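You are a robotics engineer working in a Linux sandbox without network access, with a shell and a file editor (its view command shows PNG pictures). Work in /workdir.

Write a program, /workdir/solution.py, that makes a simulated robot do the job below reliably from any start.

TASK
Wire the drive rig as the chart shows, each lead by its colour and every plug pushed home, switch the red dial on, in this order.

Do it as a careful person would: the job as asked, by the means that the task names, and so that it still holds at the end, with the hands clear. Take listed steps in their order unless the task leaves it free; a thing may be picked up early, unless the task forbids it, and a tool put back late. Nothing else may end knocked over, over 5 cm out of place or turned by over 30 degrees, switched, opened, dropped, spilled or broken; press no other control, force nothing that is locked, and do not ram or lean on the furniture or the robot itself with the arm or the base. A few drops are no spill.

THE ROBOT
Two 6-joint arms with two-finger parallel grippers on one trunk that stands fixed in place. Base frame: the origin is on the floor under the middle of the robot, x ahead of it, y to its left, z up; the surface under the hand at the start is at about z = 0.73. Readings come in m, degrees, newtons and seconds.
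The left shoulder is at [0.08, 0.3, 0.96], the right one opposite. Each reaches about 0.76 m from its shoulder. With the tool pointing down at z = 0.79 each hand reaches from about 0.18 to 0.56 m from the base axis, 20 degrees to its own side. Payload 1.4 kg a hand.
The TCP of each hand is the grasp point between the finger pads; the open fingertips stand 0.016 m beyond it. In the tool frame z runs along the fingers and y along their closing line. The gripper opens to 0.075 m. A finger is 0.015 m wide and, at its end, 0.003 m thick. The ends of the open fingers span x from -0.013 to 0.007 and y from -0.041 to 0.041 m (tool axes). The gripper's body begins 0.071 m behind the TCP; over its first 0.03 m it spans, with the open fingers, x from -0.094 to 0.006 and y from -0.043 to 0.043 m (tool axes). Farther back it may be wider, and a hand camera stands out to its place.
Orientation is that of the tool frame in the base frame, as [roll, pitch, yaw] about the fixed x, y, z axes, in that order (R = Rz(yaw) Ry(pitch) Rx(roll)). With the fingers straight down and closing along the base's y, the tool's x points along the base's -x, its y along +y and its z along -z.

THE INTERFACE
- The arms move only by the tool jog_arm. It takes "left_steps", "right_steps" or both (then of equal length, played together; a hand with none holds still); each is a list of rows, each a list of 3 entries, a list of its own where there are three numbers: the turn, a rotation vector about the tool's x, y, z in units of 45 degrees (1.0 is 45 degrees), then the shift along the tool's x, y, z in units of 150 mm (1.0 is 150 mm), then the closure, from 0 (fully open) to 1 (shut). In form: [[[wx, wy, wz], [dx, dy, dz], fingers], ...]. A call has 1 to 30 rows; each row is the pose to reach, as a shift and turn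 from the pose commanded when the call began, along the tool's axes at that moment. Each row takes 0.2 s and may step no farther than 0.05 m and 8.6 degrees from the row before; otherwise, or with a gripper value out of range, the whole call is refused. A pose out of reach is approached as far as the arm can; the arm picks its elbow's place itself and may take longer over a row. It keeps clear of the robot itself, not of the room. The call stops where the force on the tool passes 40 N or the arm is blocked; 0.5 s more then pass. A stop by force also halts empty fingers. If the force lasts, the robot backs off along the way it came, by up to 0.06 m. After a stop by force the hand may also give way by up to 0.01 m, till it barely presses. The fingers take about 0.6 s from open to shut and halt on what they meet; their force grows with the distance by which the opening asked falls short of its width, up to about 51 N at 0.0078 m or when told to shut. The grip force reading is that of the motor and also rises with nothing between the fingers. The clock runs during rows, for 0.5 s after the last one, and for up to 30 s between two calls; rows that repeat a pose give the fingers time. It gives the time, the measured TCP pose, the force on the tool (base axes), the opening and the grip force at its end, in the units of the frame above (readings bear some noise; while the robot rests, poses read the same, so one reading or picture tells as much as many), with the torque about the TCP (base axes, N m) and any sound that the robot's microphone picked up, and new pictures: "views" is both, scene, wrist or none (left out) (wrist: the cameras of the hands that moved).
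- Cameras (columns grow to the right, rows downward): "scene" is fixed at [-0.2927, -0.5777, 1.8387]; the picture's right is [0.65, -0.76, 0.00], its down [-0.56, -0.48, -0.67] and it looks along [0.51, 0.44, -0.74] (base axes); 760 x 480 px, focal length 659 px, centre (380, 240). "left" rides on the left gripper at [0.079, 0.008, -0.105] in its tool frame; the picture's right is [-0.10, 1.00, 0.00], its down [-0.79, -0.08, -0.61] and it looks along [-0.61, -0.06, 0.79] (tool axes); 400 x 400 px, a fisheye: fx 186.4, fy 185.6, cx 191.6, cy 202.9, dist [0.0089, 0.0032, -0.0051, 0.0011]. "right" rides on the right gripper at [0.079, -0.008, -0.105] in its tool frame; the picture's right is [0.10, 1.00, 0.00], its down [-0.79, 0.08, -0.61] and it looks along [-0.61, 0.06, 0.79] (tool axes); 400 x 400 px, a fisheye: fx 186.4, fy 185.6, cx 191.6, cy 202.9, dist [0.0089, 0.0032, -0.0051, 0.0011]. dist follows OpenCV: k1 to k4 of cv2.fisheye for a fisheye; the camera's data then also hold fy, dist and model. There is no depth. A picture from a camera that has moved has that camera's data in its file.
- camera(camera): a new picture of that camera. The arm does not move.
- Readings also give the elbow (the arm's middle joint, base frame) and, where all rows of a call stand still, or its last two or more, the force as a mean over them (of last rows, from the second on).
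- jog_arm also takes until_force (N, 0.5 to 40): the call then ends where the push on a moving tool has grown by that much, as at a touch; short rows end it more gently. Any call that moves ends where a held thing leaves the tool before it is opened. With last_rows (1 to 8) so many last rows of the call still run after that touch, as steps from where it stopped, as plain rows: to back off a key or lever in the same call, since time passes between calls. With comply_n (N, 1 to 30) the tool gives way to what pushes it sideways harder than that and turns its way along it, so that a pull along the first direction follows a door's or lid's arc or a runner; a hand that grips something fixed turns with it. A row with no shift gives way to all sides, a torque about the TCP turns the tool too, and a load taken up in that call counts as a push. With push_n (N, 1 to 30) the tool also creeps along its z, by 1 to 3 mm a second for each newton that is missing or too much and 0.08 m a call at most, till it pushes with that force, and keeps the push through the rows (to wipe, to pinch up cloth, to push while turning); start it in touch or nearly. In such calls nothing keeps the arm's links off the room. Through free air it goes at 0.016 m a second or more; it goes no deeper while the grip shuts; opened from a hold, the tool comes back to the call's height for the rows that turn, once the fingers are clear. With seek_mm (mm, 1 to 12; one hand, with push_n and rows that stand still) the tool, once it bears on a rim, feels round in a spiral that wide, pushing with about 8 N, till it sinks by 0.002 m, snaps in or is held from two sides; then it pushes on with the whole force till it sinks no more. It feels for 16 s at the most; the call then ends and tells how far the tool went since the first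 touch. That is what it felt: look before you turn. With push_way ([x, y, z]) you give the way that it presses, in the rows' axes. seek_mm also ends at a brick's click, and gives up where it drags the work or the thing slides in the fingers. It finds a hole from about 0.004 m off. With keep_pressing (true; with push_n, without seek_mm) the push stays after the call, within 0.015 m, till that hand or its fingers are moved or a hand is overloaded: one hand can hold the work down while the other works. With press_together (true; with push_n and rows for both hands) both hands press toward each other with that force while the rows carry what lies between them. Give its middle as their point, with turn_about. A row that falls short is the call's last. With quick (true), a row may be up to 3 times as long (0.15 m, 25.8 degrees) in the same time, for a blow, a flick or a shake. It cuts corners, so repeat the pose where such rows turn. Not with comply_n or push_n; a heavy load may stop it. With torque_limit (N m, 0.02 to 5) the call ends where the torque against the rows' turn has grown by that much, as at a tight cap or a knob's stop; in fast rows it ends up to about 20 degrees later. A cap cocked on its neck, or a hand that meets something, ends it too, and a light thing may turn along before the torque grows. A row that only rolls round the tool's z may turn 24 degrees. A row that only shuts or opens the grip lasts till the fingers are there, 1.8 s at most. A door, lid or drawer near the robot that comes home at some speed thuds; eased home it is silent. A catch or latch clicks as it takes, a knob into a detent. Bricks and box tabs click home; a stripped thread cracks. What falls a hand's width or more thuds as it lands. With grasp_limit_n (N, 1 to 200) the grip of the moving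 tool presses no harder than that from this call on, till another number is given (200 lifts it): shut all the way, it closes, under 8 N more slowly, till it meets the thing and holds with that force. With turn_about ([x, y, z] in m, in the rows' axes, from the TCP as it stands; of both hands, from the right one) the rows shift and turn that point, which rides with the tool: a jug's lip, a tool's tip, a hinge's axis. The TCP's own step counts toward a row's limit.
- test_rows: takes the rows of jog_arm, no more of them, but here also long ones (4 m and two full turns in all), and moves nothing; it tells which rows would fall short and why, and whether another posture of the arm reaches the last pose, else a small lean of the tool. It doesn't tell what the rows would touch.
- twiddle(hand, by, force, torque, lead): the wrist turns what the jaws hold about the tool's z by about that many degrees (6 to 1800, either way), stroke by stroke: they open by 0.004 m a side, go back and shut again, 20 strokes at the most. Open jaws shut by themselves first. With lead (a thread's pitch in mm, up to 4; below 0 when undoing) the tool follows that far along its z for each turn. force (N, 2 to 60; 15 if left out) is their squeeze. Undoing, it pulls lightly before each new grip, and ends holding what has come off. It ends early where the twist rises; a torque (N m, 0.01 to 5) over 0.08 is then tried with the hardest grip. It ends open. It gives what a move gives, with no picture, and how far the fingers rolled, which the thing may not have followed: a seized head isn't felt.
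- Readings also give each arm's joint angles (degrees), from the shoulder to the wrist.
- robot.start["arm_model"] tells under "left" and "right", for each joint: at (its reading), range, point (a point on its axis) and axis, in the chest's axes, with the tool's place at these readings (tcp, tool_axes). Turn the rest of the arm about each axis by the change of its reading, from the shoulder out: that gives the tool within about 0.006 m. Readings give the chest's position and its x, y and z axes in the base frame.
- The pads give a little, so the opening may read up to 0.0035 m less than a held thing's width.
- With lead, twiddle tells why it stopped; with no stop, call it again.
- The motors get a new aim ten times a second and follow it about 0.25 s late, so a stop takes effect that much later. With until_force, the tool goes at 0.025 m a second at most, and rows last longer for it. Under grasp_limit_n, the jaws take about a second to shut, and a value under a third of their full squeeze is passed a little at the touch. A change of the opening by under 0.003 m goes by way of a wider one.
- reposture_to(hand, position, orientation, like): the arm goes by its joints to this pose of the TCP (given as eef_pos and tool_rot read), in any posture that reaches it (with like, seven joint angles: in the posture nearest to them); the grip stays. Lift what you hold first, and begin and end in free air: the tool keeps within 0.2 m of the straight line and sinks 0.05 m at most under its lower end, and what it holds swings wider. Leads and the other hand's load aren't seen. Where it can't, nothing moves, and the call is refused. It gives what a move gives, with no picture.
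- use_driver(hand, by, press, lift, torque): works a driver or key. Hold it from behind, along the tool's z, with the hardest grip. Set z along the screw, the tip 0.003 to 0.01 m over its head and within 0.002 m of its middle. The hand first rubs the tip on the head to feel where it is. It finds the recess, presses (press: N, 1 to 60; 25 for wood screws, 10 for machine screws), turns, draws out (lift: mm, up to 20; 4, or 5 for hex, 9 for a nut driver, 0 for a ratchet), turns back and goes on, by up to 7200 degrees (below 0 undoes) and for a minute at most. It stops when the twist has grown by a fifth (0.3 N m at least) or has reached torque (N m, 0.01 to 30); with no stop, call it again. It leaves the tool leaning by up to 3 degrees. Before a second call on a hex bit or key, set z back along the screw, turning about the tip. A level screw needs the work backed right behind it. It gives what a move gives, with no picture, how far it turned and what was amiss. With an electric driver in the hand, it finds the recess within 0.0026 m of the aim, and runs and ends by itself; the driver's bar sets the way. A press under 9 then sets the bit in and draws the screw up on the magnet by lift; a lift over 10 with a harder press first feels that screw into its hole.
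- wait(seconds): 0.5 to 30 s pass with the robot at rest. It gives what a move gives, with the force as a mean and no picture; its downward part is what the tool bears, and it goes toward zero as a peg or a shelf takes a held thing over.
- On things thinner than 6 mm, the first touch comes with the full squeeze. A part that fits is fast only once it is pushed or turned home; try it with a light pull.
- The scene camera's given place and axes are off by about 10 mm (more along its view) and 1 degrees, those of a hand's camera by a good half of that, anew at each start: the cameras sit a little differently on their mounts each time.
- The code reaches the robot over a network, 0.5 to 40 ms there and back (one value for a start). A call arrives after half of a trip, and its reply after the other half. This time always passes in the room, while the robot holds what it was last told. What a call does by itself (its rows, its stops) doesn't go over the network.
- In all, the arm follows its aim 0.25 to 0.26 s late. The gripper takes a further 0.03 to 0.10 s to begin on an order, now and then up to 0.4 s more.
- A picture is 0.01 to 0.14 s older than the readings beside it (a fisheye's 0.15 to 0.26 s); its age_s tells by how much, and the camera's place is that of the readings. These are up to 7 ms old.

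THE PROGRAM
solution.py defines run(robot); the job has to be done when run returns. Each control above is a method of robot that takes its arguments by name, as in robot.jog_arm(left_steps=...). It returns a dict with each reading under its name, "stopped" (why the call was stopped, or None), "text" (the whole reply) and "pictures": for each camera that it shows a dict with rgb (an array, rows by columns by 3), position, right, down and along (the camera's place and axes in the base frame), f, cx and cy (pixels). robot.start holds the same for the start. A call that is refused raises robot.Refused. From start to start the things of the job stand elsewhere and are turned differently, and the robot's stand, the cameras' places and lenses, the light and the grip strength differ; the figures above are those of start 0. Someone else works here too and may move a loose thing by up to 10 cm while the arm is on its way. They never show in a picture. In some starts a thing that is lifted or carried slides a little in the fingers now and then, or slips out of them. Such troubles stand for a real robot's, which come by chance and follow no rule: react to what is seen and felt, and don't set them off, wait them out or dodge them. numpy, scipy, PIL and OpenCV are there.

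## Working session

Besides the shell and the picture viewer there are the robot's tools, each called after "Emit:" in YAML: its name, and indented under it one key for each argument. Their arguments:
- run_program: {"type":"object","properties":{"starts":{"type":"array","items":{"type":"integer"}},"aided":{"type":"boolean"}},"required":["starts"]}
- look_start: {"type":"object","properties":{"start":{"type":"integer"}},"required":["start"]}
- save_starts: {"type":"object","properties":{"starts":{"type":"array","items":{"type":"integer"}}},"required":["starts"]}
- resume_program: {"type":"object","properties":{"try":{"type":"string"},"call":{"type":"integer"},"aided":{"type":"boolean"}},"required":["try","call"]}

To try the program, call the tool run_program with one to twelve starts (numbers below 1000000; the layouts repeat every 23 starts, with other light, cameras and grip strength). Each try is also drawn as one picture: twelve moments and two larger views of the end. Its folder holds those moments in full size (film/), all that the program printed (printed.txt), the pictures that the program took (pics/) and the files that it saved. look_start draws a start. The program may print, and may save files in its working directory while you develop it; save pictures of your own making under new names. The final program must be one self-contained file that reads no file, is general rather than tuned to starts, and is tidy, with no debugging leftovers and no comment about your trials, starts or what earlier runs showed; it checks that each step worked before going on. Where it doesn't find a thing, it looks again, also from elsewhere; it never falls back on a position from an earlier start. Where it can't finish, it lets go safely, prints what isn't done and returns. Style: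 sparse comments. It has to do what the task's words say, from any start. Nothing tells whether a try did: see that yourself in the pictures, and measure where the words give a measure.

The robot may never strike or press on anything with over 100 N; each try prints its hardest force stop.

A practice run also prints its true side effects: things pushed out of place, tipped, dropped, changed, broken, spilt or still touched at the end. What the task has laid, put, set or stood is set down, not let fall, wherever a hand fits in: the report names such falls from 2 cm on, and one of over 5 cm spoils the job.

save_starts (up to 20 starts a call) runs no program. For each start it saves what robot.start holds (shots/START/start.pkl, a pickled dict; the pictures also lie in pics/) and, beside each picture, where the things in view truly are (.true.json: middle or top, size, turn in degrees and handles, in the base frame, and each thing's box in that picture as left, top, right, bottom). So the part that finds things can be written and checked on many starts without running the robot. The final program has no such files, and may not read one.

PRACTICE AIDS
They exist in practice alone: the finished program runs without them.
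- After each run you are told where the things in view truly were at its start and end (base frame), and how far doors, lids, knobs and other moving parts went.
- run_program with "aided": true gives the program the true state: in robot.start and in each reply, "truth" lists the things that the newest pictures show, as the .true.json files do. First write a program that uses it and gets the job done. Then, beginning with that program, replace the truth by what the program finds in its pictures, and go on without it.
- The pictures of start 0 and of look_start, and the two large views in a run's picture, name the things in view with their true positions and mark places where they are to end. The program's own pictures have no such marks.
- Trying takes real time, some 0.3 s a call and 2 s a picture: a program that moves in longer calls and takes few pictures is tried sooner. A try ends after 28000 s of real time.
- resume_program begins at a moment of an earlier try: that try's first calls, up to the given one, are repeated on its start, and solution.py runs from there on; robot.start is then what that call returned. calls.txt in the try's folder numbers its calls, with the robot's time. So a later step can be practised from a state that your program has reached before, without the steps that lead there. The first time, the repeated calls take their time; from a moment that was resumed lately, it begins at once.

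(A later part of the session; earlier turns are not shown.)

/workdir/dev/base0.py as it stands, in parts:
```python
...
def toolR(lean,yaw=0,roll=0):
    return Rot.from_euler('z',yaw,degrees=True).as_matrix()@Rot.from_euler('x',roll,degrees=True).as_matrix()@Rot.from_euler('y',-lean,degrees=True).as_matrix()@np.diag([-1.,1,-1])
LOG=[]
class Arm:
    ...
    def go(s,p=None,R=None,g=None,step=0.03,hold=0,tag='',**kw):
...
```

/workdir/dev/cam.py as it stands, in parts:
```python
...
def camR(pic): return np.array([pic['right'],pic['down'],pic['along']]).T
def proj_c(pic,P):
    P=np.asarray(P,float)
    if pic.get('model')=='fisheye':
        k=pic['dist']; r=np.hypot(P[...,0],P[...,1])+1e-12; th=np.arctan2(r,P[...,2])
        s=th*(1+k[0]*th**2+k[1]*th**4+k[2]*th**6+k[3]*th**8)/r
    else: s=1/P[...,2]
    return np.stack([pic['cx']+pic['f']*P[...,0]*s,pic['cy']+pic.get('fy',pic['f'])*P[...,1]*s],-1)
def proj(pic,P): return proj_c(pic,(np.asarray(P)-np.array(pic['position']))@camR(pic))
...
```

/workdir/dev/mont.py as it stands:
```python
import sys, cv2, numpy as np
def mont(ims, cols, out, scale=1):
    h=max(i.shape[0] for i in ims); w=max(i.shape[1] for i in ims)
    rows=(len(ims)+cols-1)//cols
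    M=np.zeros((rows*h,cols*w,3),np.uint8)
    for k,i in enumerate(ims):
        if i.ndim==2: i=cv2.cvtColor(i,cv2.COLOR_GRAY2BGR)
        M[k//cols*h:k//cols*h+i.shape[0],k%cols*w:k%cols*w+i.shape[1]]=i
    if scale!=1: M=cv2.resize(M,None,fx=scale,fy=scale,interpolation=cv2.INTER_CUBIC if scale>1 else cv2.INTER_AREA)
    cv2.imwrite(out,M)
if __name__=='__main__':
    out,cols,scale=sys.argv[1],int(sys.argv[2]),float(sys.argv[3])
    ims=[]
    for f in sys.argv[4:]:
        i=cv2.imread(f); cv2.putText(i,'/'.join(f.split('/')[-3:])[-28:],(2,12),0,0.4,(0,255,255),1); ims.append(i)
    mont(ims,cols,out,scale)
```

View /workdir/v/a.png

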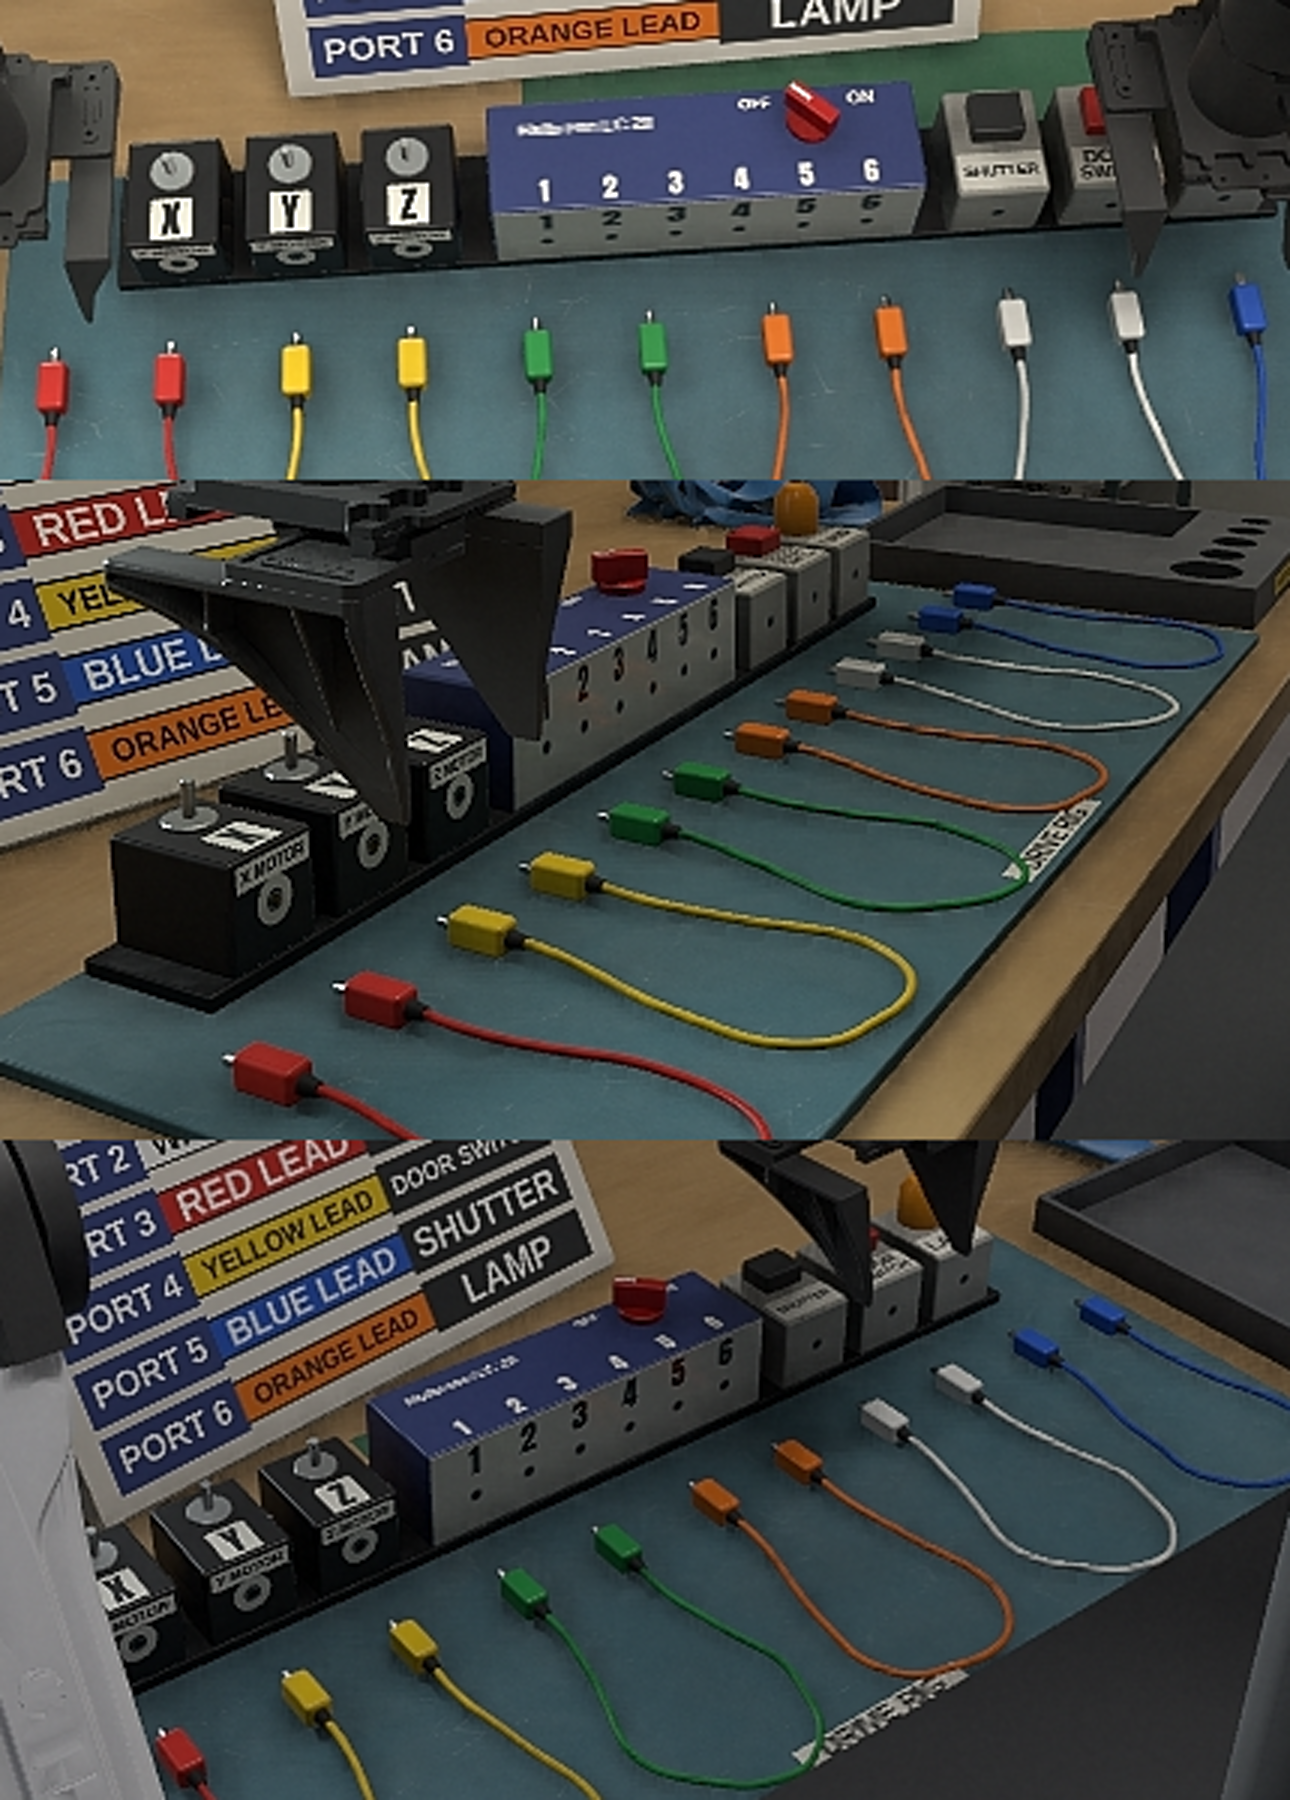

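```bash
cd /workdir; cat > dev/lm.py <<'E'
import sys,pickle,cv2,numpy as np
sys.path.insert(0,'/workdir/dev')
from mont import mont
run,cols,scale=sys.argv[1],int(sys.argv[2]),float(sys.argv[3])
crop=eval(sys.argv[4])
L=pickle.load(open(run+'/log.pkl','rb'))
ims=[]
for a in sys.argv[5:]:
    i=int(a.rstrip('slr')); e=L[i]; c={'s':'scene','l':'left','r':'right'}.get(a[-1],e['hand'])
    im=e['r']['pictures'][c]['rgb'][:,:,::-1]
    if c!='scene': im=im[::-1,::-1]
    if crop: im=im[crop[1]:crop[3],crop[0]:crop[2]]
    im=cv2.resize(np.ascontiguousarray(im),None,fx=scale,fy=scale,interpolation=cv2.INTER_CUBIC)
    cv2.putText(im,a,(2,16),0,0.6,(0,255,255),1); ims.append(im)
mont(ims,cols,'/workdir/v/a.png')
E
python3 dev/lm.py runs/004_start2 3 1.3 None 1 2 3 7 8 9 16 17 18
```

```text
(no output)
```

View /workdir/v/a.png

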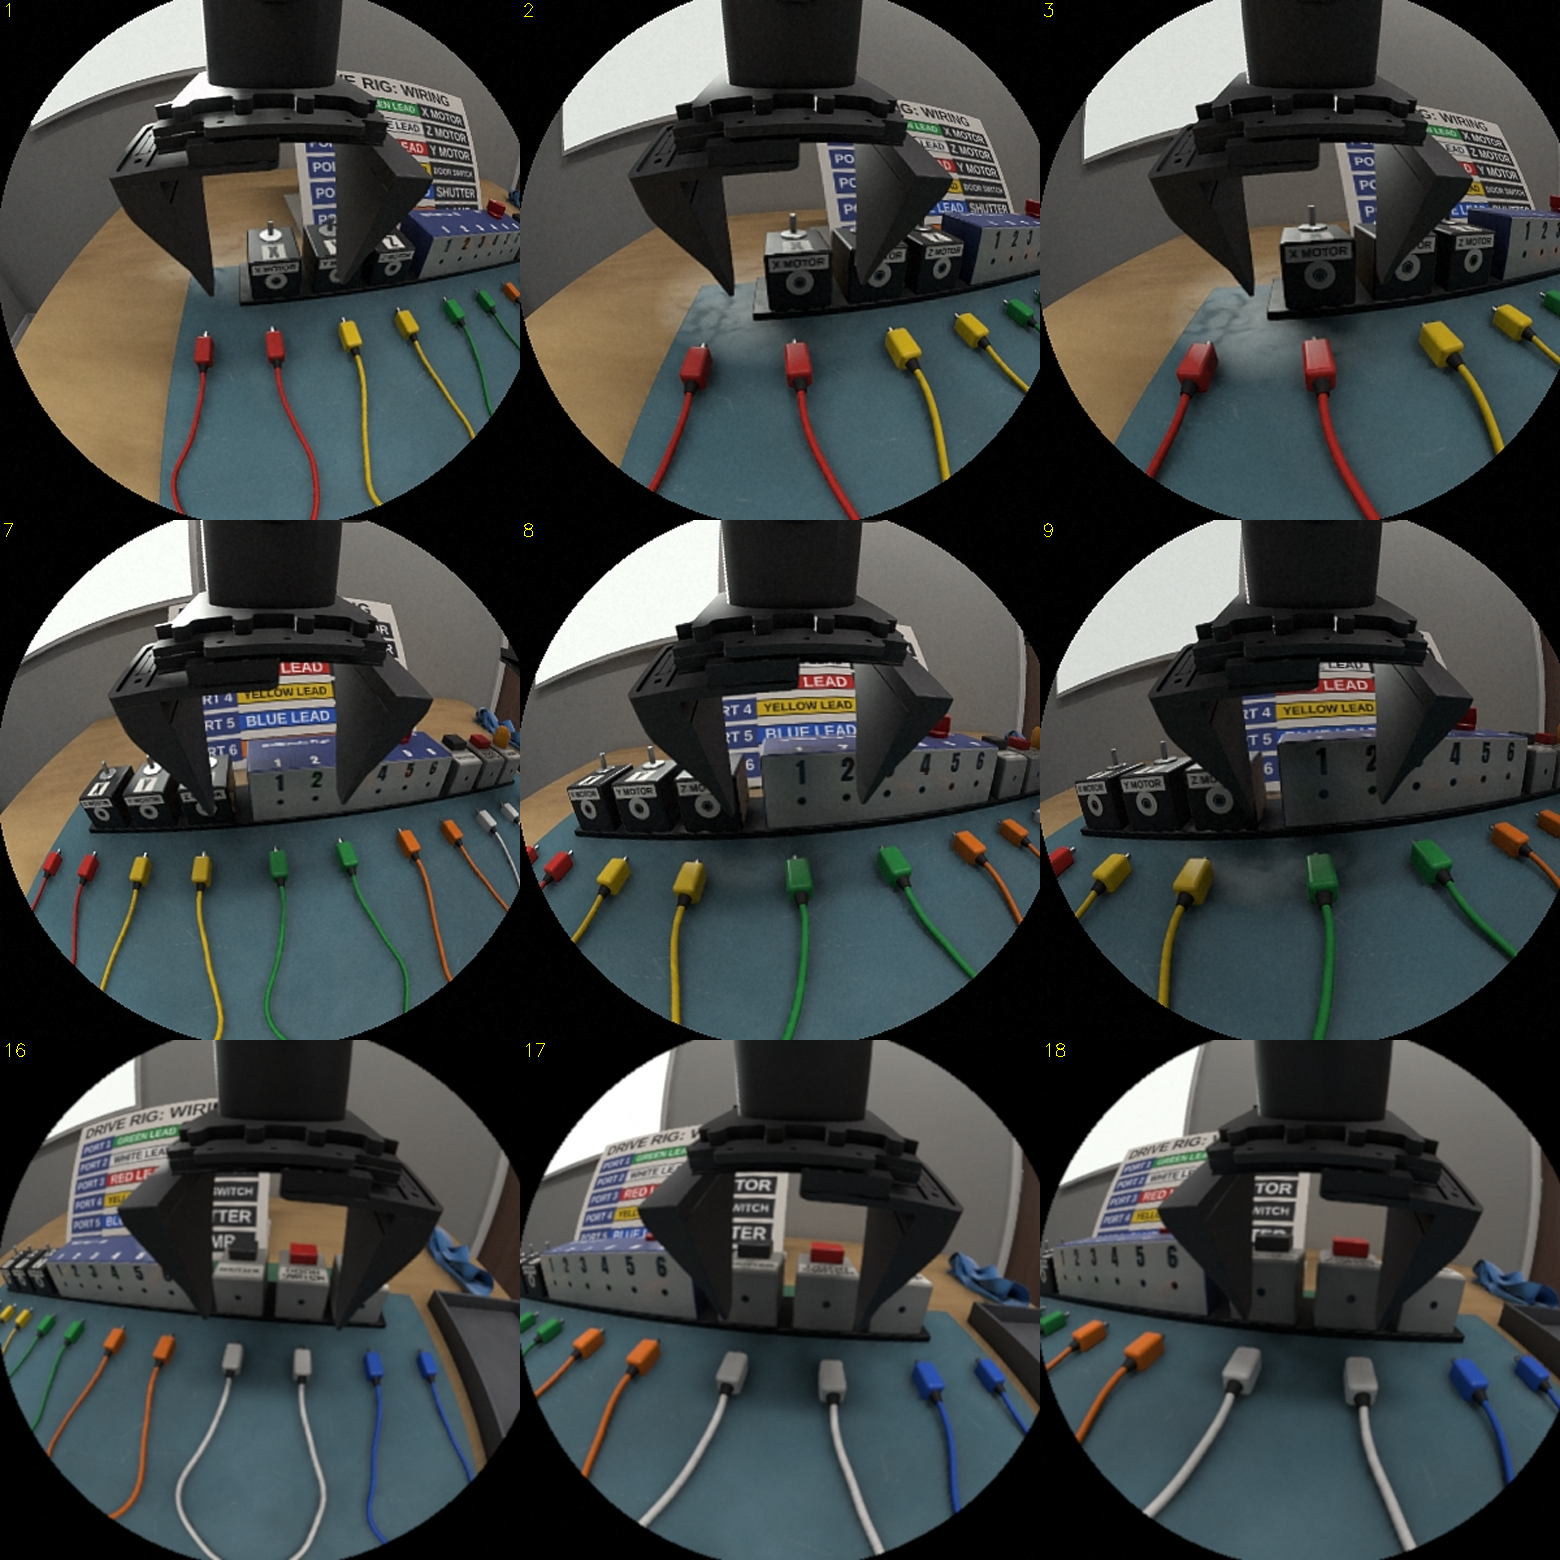

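```bash
cd /workdir; python3 dev/lm.py runs/004_start2 2 2.4 "(0,90,400,320)" 4 5 22 23 11 12
```

```text
(no output)
```

View /workdir/v/a.png

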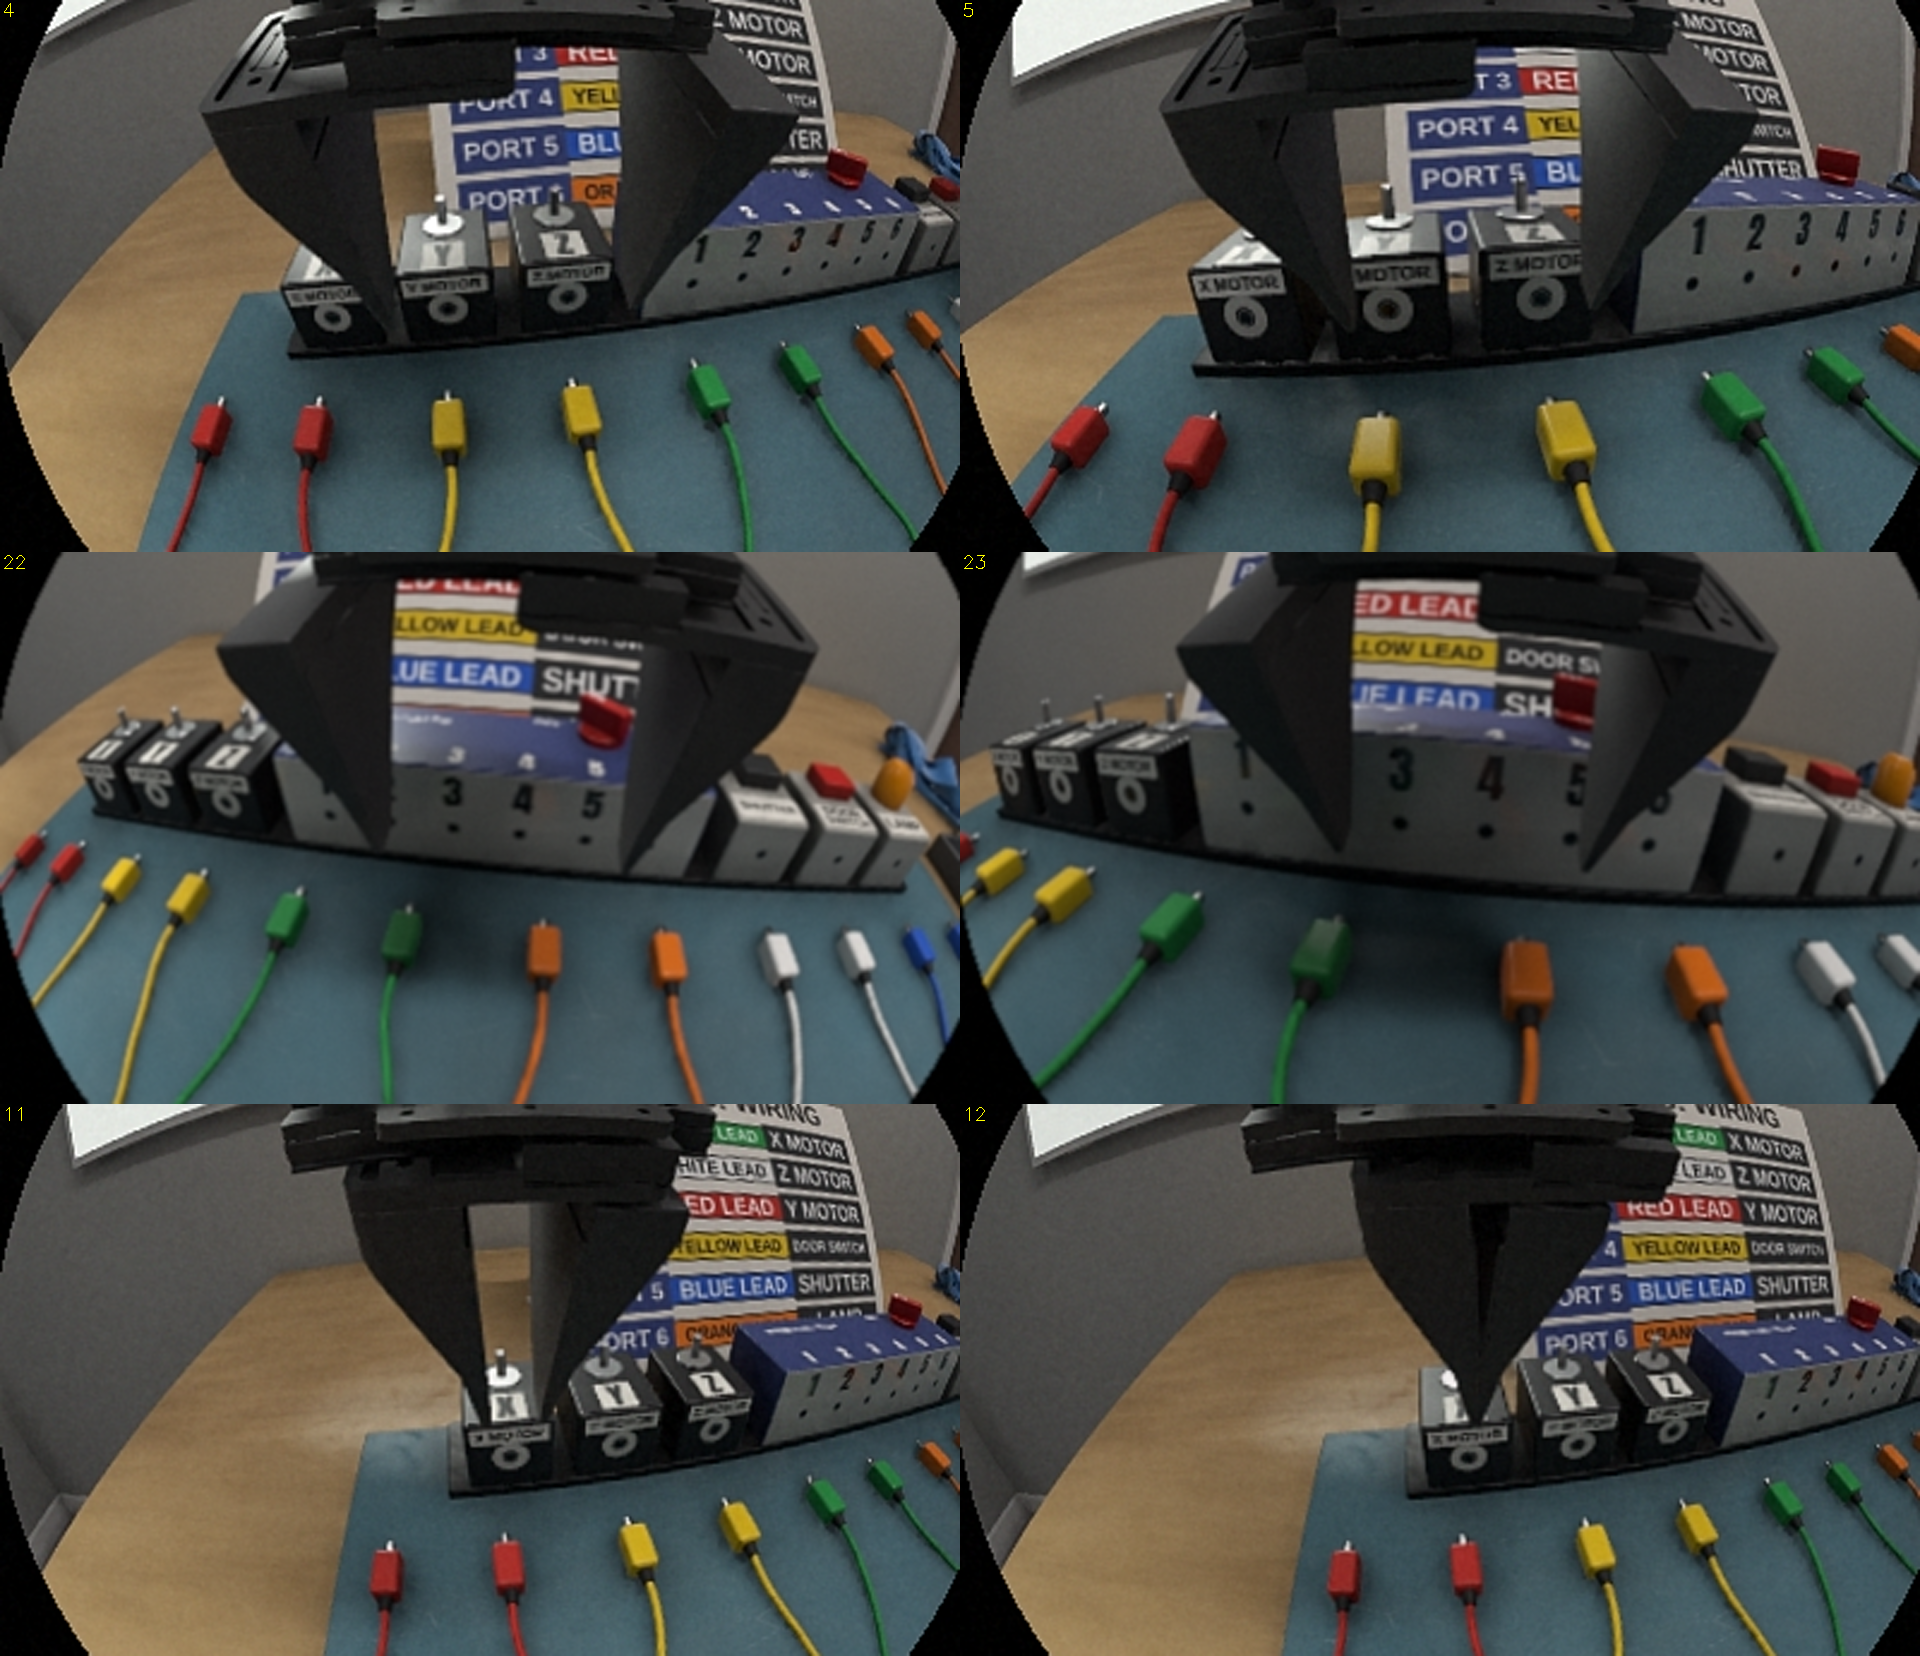

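```bash
cd /workdir; cat > dev/truepose.py <<'E'
import sys; sys.path.insert(0,'/workdir/dev')
from kin import *; from cam import *
from scipy.optimize import least_squares
import itertools, cv2
np.set_printoptions(precision=4,suppress=True,linewidth=200)
L=pickle.load(open('runs/004_start2/log.pkl','rb'))
print(L[3]['r']['truth'])
ims=[]
for i in (1,3,8,14,17,23):
    e=L[i]; pic=e['r']['pictures'][e['hand']]
    im=cv2.resize(pic['rgb'][:,:,::-1],None,fx=1.5,fy=1.5)
    for t in e['r']['truth']:
        if 'plug' in t['name']:
            u=(proj(pic,t['centre'])+.5)*1.5-.5; cv2.circle(im,tuple(int(x) for x in u),3,(255,0,255),-1)
    u=(proj(pic,e['r'][e['hand']+'_eef_pos'])+.5)*1.5-.5; cv2.circle(im,tuple(int(x) for x in u),3,(0,255,255),-1)
    ims.append(im[::-1,::-1])
from mont import mont
mont(ims,3,'v/a.png')
E
python3 dev/truepose.py | cut -c1-1500
```

```text
[{'name': 'green lead', 'centre': [0.305, 0.006, 0.741], 'corners': [[0.241, -0.02, 0.74], [0.393, -0.024, 0.745], [0.392, 0.04, 0.745], [0.265, 0.05, 0.74]], 'top_z': 0.745}, {'name': 'green plug', 'centre': [0.412, 0.04, 0.745], 'size': [0.015, 0.015, 0.046], 'yaw': 91.0, 'tilt': 90, 'foot_top_z': [0.738, 0.753]}, {'name': 'green plug', 'centre': [0.414, -0.024, 0.745], 'size': [0.015, 0.015, 0.046], 'yaw': 91.0, 'tilt': 90, 'foot_top_z': [0.738, 0.753]}, {'name': 'red lead', 'centre': [0.299, 0.274, 0.741], 'corners': [[0.241, 0.303, 0.74], [0.241, 0.241, 0.74], [0.387, 0.244, 0.745], [0.386, 0.308, 0.745]], 'top_z': 0.745}, {'name': 'red plug', 'centre': [0.407, 0.308, 0.745], 'size': [0.015, 0.015, 0.046], 'yaw': 91.0, 'tilt': 90, 'foot_top_z': [0.738, 0.753]}, {'name': 'red plug', 'centre': [0.408, 0.244, 0.745], 'size': [0.015, 0.015, 0.046], 'yaw': 91.0, 'tilt': 90, 'foot_top_z': [0.738, 0.753]},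 {'name': 'white lead', 'centre': [0.31, -0.262, 0.741], 'corners': [[0.246, -0.288, 0.74], [0.399, -0.292, 0.745], [0.397, -0.228, 0.745], [0.271, -0.218, 0.74]], 'top_z': 0.745}, {'name': 'white plug', 'centre': [0.418, -0.228, 0.745], 'size': [0.015, 0.015, 0.046], 'yaw': 91.0, 'tilt': 90, 'foot_top_z': [0.738, 0.753]}, {'name': 'white plug', 'centre': [0.419, -0.292, 0.745], 'size': [0.015, 0.015, 0.046], 'yaw': 91.0, 'tilt': 90, 'foot_top_z': [0.738, 0.753]}, {'name': 'blue lead', 'centre': [0.313, -0.396, 0.741], 'corners': [[0.257, -0.362, 0.74], [0.262, -0.436, 0.74], 
```

View /workdir/v/a.png

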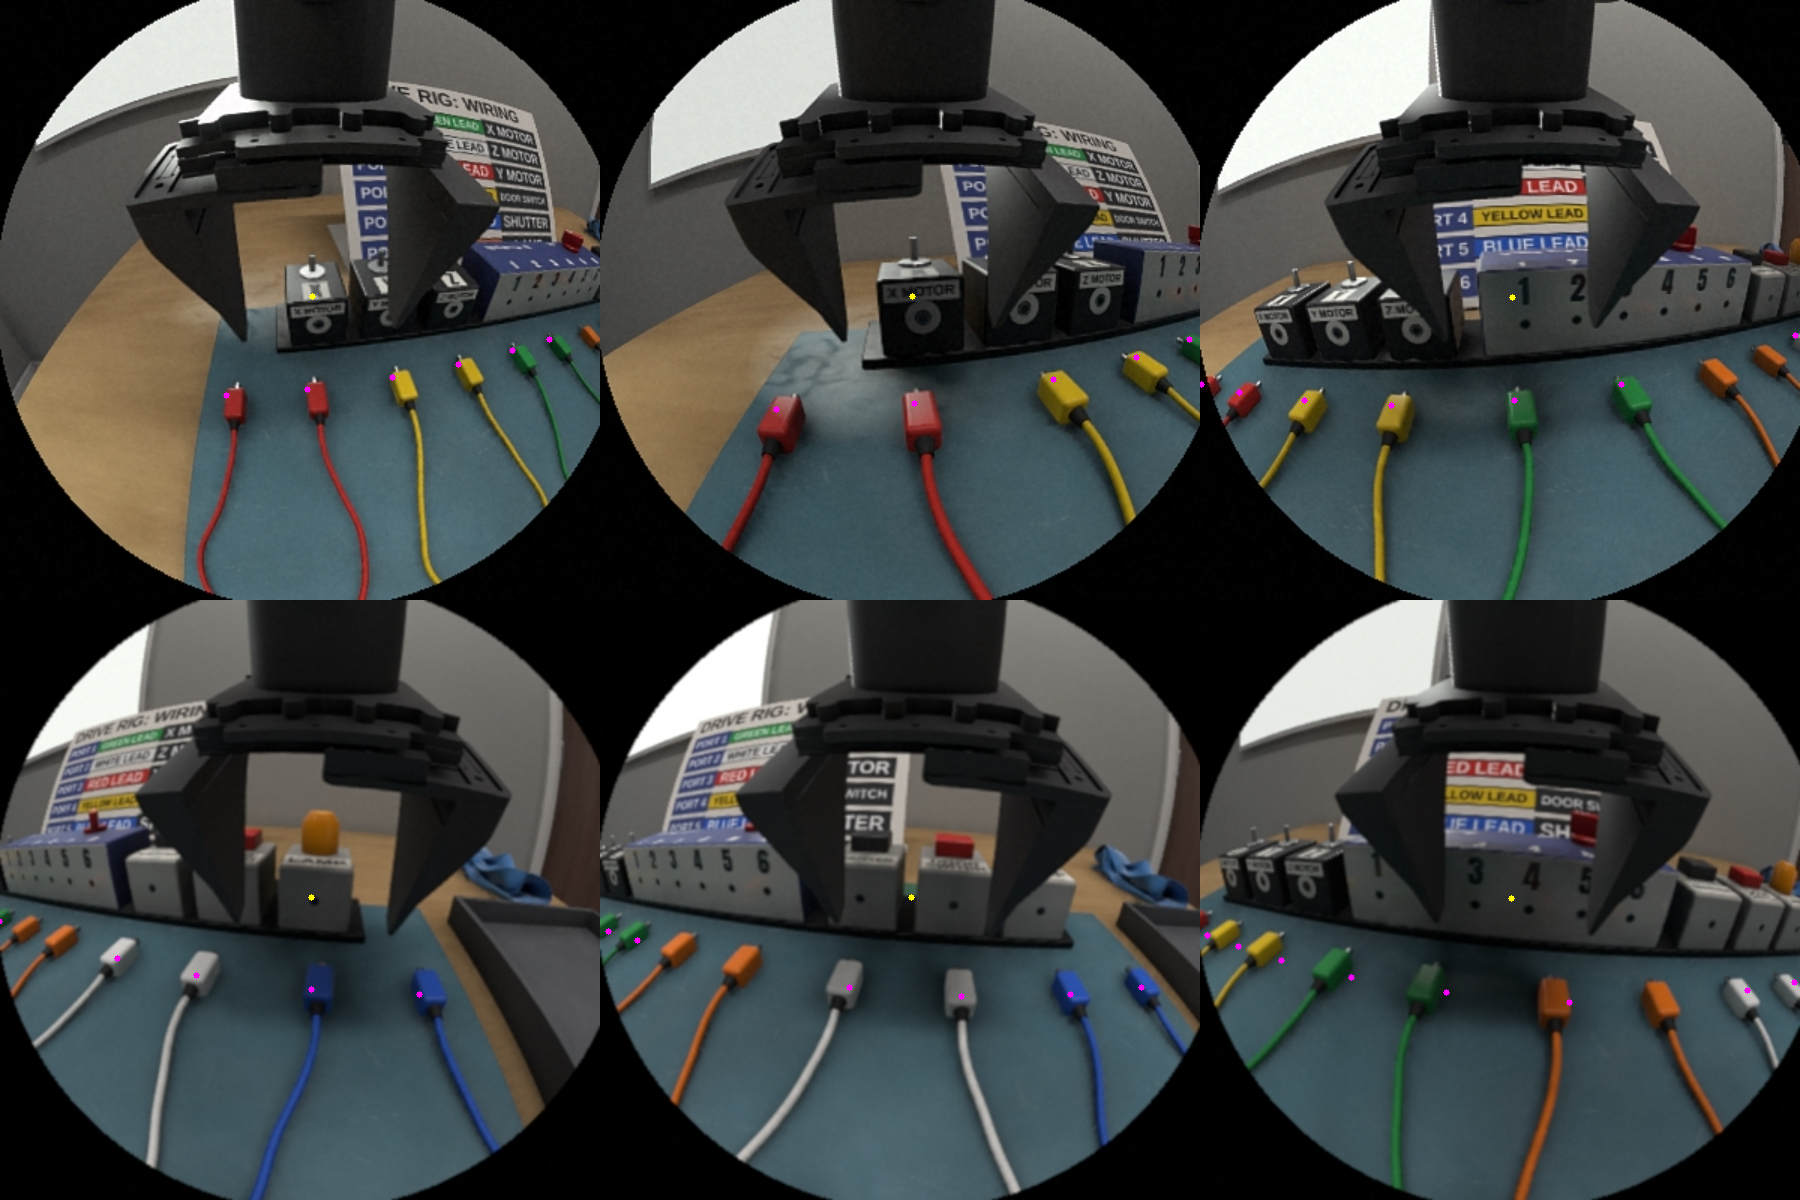

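```bash
cd /workdir; cat > dev/ba0.py <<'E'
import sys; sys.path.insert(0,'/workdir/dev')
from kin import *; from cam import *
from scipy.optimize import least_squares
import itertools, cv2
from mont import mont
np.set_printoptions(precision=4,suppress=True,linewidth=200)
L=pickle.load(open('runs/004_start2/log.pkl','rb'))
PY=np.array([.367,.303,.233,.169,.099,.035,-.035,-.099,-.169,-.233,-.303,-.367]); PC='rryyggoowwbb'
T=np.array([[.407,.308],[.408,.244],[.41,.174],[.411,.11],[.412,.04],[.414,-.024],[.418,-.228],[.419,-.292],[.421,-.362],[.422,-.426]])
yy=PY[[0,1,2,3,4,5,8,9,10,11]]
a=np.polyfit(yy,T[:,0],1); yaw=-a[0]; o=np.array([a[1],(T[:,1]-yy).mean(),0.738]); print(np.degrees(yaw),o)
Rw=Rot.from_euler('z',yaw).as_matrix()
PX=-0.06
o=o-Rw@[PX,0,0]
def masks(rgb):
    h=cv2.cvtColor(cv2.GaussianBlur(rgb,(0,0),0.7),cv2.COLOR_RGB2HSV).astype(int); H,S,V=h[...,0],h[...,1],h[...,2]
    return dict(r=((H<5)|(H>170))&(S>110),y=(H>20)&(H<32)&(S>150),g=(H>55)&(H<80)&(S>110),o=(H>6)&(H<16)&(S>170),b=(H>106)&(H<120)&(S>170),w=(S<40)&(V>85))
out=[]
for i,e in enumerate(L):
    pic=dict(e['r']['pictures'][e['hand']]); M=masks(pic['rgb'])
    R0=Rw.T@Rot.from_matrix(camR(pic)).as_matrix(); p0=Rw.T@(pic['position']-o)
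    P=[];U=[]
    for y,c in zip(PY,PC):
        X=np.array([PX,y,.0075]); Xc=(X-p0)@R0; u=proj_c(pic,Xc)
        if np.hypot(u[0]-pic['cx'],u[1]-pic['cy'])>185: continue
        k=max(3,int(186*0.009/np.linalg.norm(Xc)))|1
        m=cv2.morphologyEx(M[c].astype(np.uint8),cv2.MORPH_OPEN,cv2.getStructuringElement(cv2.MORPH_ELLIPSE,(k,k)))
        n,lab,st,cen=cv2.connectedComponentsWithStats(m)
        if n<2: continue
        d=np.linalg.norm(cen[1:]-u,axis=1)
        if d.min()<16: P.append(X);U.append(cen[1+d.argmin()])
    P=np.array(P);U=np.array(U)
    def f(x):
        R=Rot.from_rotvec(x[3:]).as_matrix()@R0
        return np.r_[(proj_c(pic,(P-p0-x[:3])@R)-U).ravel(),x[:3]/0.01,x[3:]/0.05]
    s=least_squares(f,np.zeros(6),loss='soft_l1')
    print(i,e['hand'],len(P),np.round(s.x[:3]*1000,1),np.round(np.degrees(s.x[3:]),1),np.abs(s.fun[:-6]).max())
    out.append(dict(pic=pic,R=Rot.from_rotvec(s.x[3:]).as_matrix()@R0,p=p0+s.x[:3],R0=R0,p0=p0,P=P,U=U,hand=e['hand'],w=e['r'][e['hand']+'_gripper_width']))
pickle.dump(out,open('dev/ba0.pkl','wb'))
Y,Z=np.meshgrid(np.arange(.36,-.36,-.0004),np.arange(.075,-.01,-.0004))
ims=[]
for i in (2,5,8,9,17,20,23):
    v=out[i]; u=proj_c(v['pic'],(np.stack([0*Y,Y,Z],-1)-v['p'])@v['R']).astype(np.float32)
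    ims.append(cv2.remap(v['pic']['rgb'][:,:,::-1],u[...,0],u[...,1],cv2.INTER_CUBIC))
mont(ims,1,'v/a.png')
E
python3 dev/ba0.py
```

```text
1.1815263536602534 [ 0.4145 -0.059   0.738 ]
0 left 7 [ 3.8 -0.   0.3] [ 1.5 -1.4  1.1] 0.23151700379506224
1 left 7 [3.9 0.6 1.9] [ 1.  -1.4  1.6] 0.3482946817505024
2 left 5 [2.9 0.3 4.1] [ 0.2 -1.1  1.8] 0.48973169152178286
3 left 3 [ 3.5 -0.9  5.4] [ 0.4 -1.1  1.4] 0.3174877028254741
4 left 8 [4.8 0.  1.6] [ 1.  -1.6  1.5] 0.33203416985367085
5 left 7 [ 3.8 -0.   4.3] [ 0.4 -1.3  1.6] 4.777178110903307
6 left 4 [3.3 2.5 4.8] [-0.3 -1.1  1.3] 0.7355000269659442
7 left 10 [ 6.  -2.6  0.2] [ 1.4 -1.6  1.6] 0.957143121846002
8 left 6 [4.6 0.5 3.4] [ 0.3 -1.3  1.4] 0.9122625248702434
9 left 6 [3.8 2.5 4.5] [-0.1 -1.1  0.9] 2.607004909646605
10 left 7 [3.4 0.1 1.9] [ 0.8 -1.4  1.5] 0.5492625353662959
11 left 7 [3.4 0.4 2. ] [ 0.8 -1.5  1.5] 0.2871466410931731
12 left 7 [ 3.3 -0.2  2.1] [ 0.8 -1.5  1.5] 0.2953196223342047
13 right 7 [ 1.   1.  -4.1] [0.9 0.5 0.3] 1.272291521244341
14 right 5 [ 1.2  2.3 -3.5] [0.  0.4 0.5] 2.7279174091740686
15 right 4 [ 0.6  6.7 -3.8] [-1.   0.5 -0.7] 2.42316060045826
16 right 8 [-0.   0.1 -2.2] [-0.3  0.4 -0.2] 0.7645198351681302
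17 right 6 [ 0.1 -1.1 -2. ] [-0.4  0.3  0. ] 1.9856765611101537
18 right 6 [ 0.1 -0.4 -1.9] [-0.5  0.3 -0.1] 3.085068600022737
19 right 10 [ 1.4 -1.7 -2.6] [-1.3  0.1 -0. ] 1.1604727119635072
20 right 7 [ 2.1 -2.1 -3.5] [-1.2  0.2 -0.3] 2.4911151272931136
21 right 5 [ 3.5 -5.8 -4.7] [-0.1  0.3  0.3] 2.335655165970394
22 right 9 [ 3.6 -4.  -4.7] [-1.7 -0.1  0.1] 0.8138199234202546
23 right 6 [ 5.2 -8.5 -4.9] [-1.1  0.   0.4] 4.850930989890941
24 right 6 [ 4.7 -4.1 -3.8] [-1.8  0.  -0.2] 5.964705875663526
25 right 7 [ 0.7  1.4 -4.3] [0.8 0.6 0.2] 1.1127436664405082
26 right 7 [ 0.7  1.8 -4.6] [0.9 0.7 0.1] 1.0251349741766944
27 right 7 [ 0.6  1.4 -4.6] [0.9 0.7 0.1] 0.9049070191329918
```

View /workdir/v/a.png

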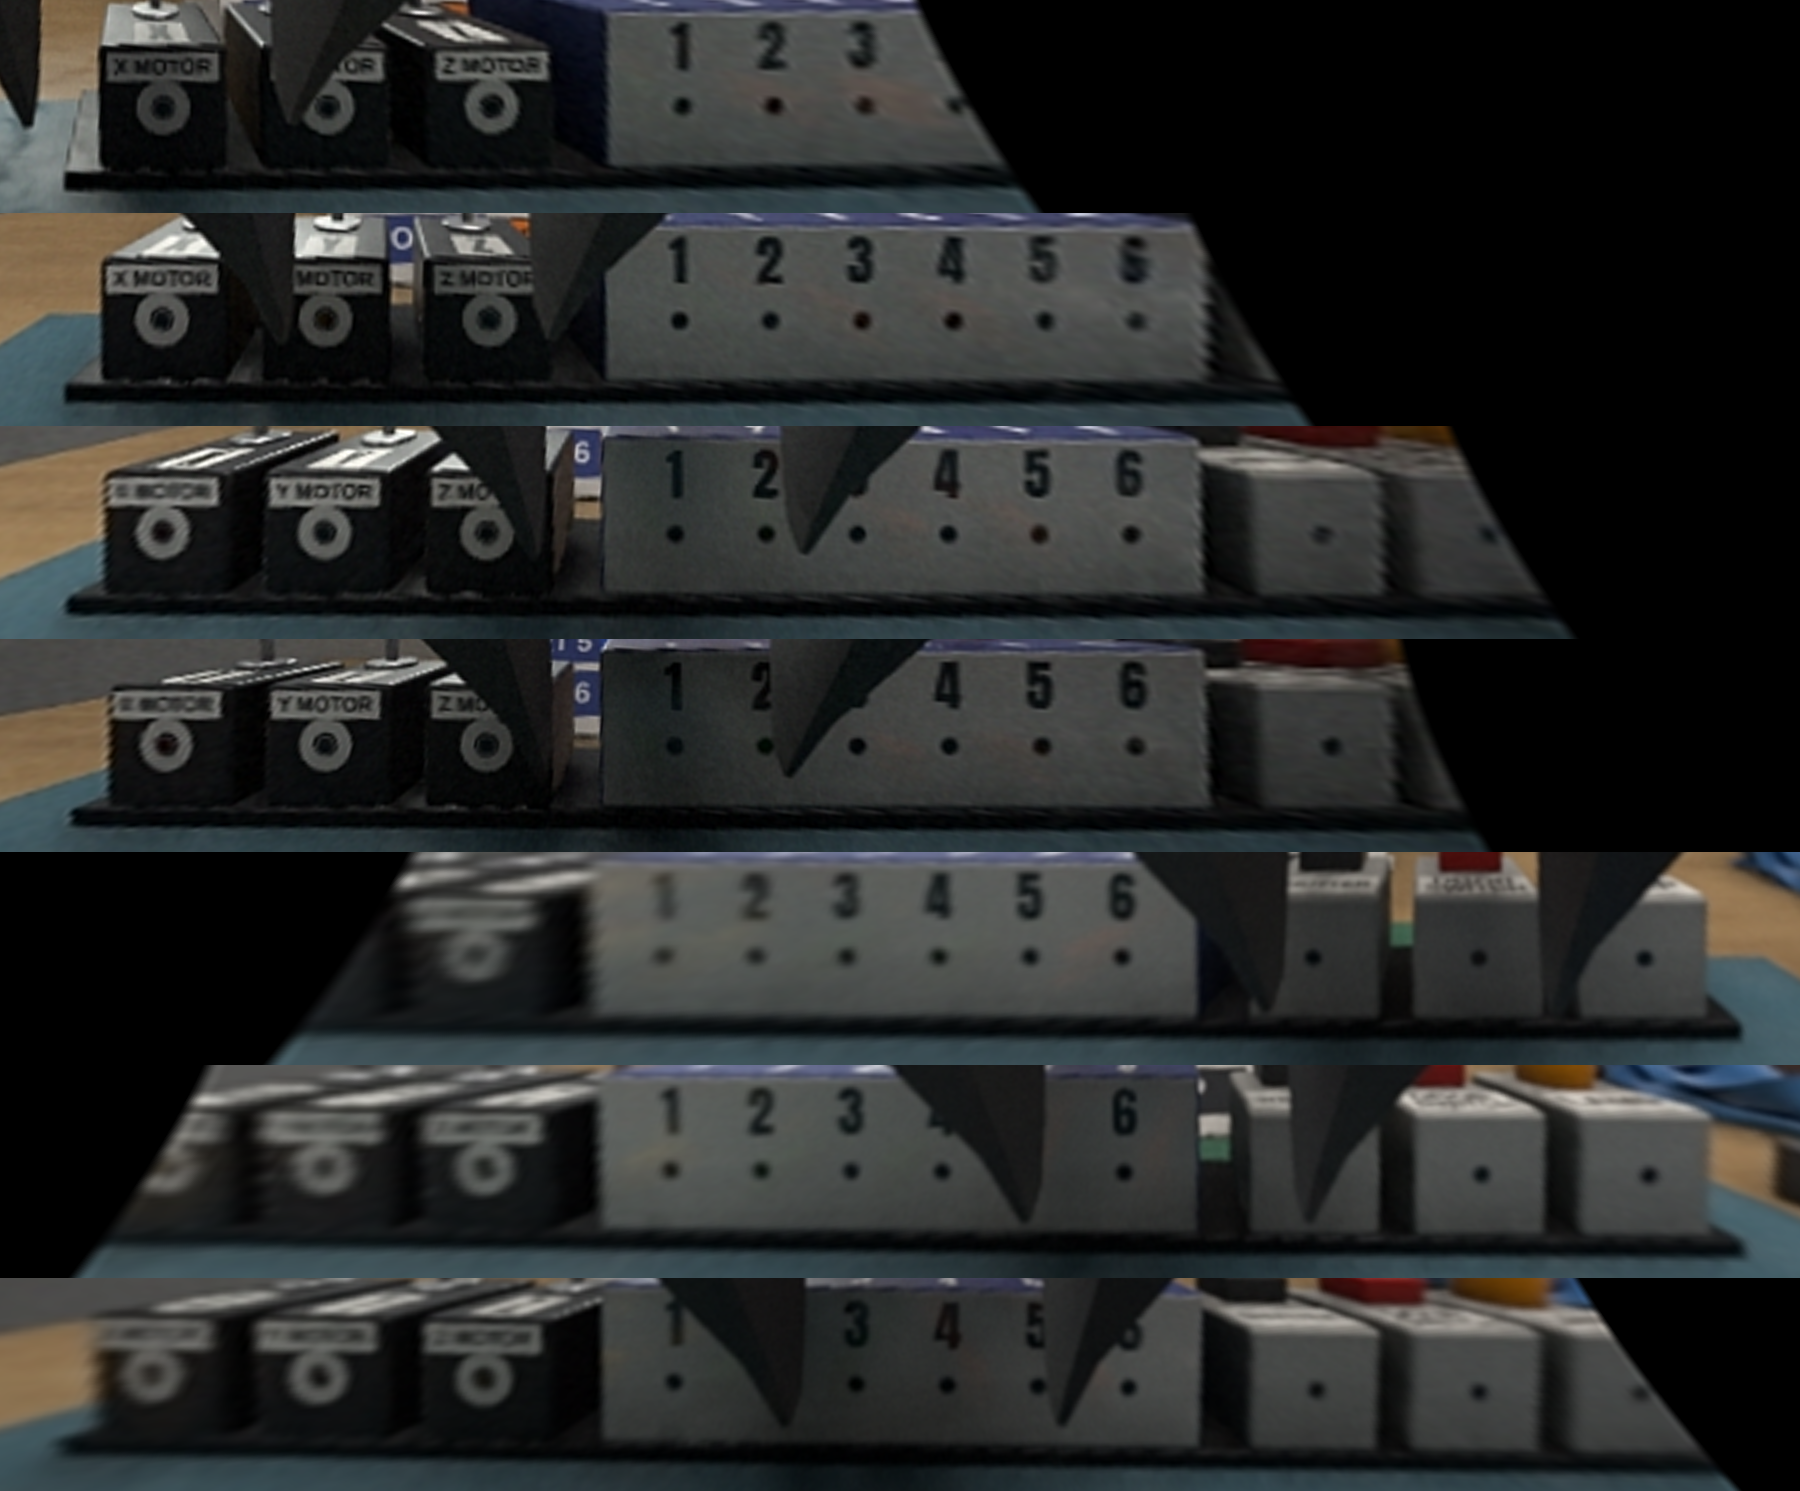

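```bash
cd /workdir; cat dev/base0.py - > solution.py <<'E'
def run(robot):
    L=Arm(robot,'left'); R=Arm(robot,'right')
    rng=np.random.default_rng(1)
    for A,ys,home in ((L,(0.25,0.17,0.09,0.02,-0.05),0.35),(R,(-0.36,-0.28,-0.2,-0.12,-0.04),-0.4)):
        for y in ys:
            A.go([0.53 if abs(y-home)<0.2 else 0.48,y,0.86],toolR(5 if abs(y-home)<0.3 else 15),g=0.8,views='wrist',hold=2)
            A.go([0.37,y,0.82],toolR(rng.uniform(5,30),rng.uniform(-40,40)),g=0.55,views='wrist',hold=2)
            A.go([0.44,y,0.785],toolR(25),g=0.8,views='wrist',hold=2)
            A.go([0.44,y+0.01,0.79],toolR(25),g=0.8,views='none')
            A.go([0.44,y,0.785],toolR(25),g=0.8,views='wrist',hold=2)
            A.go([0.42,y,0.87],toolR(20),views='none')
        A.go([0.30,home,0.88],toolR(0),g=0.5,views='wrist',hold=2)
    pickle.dump(LOG,open('log.pkl','wb'))
E
```

```text
(no output)
```

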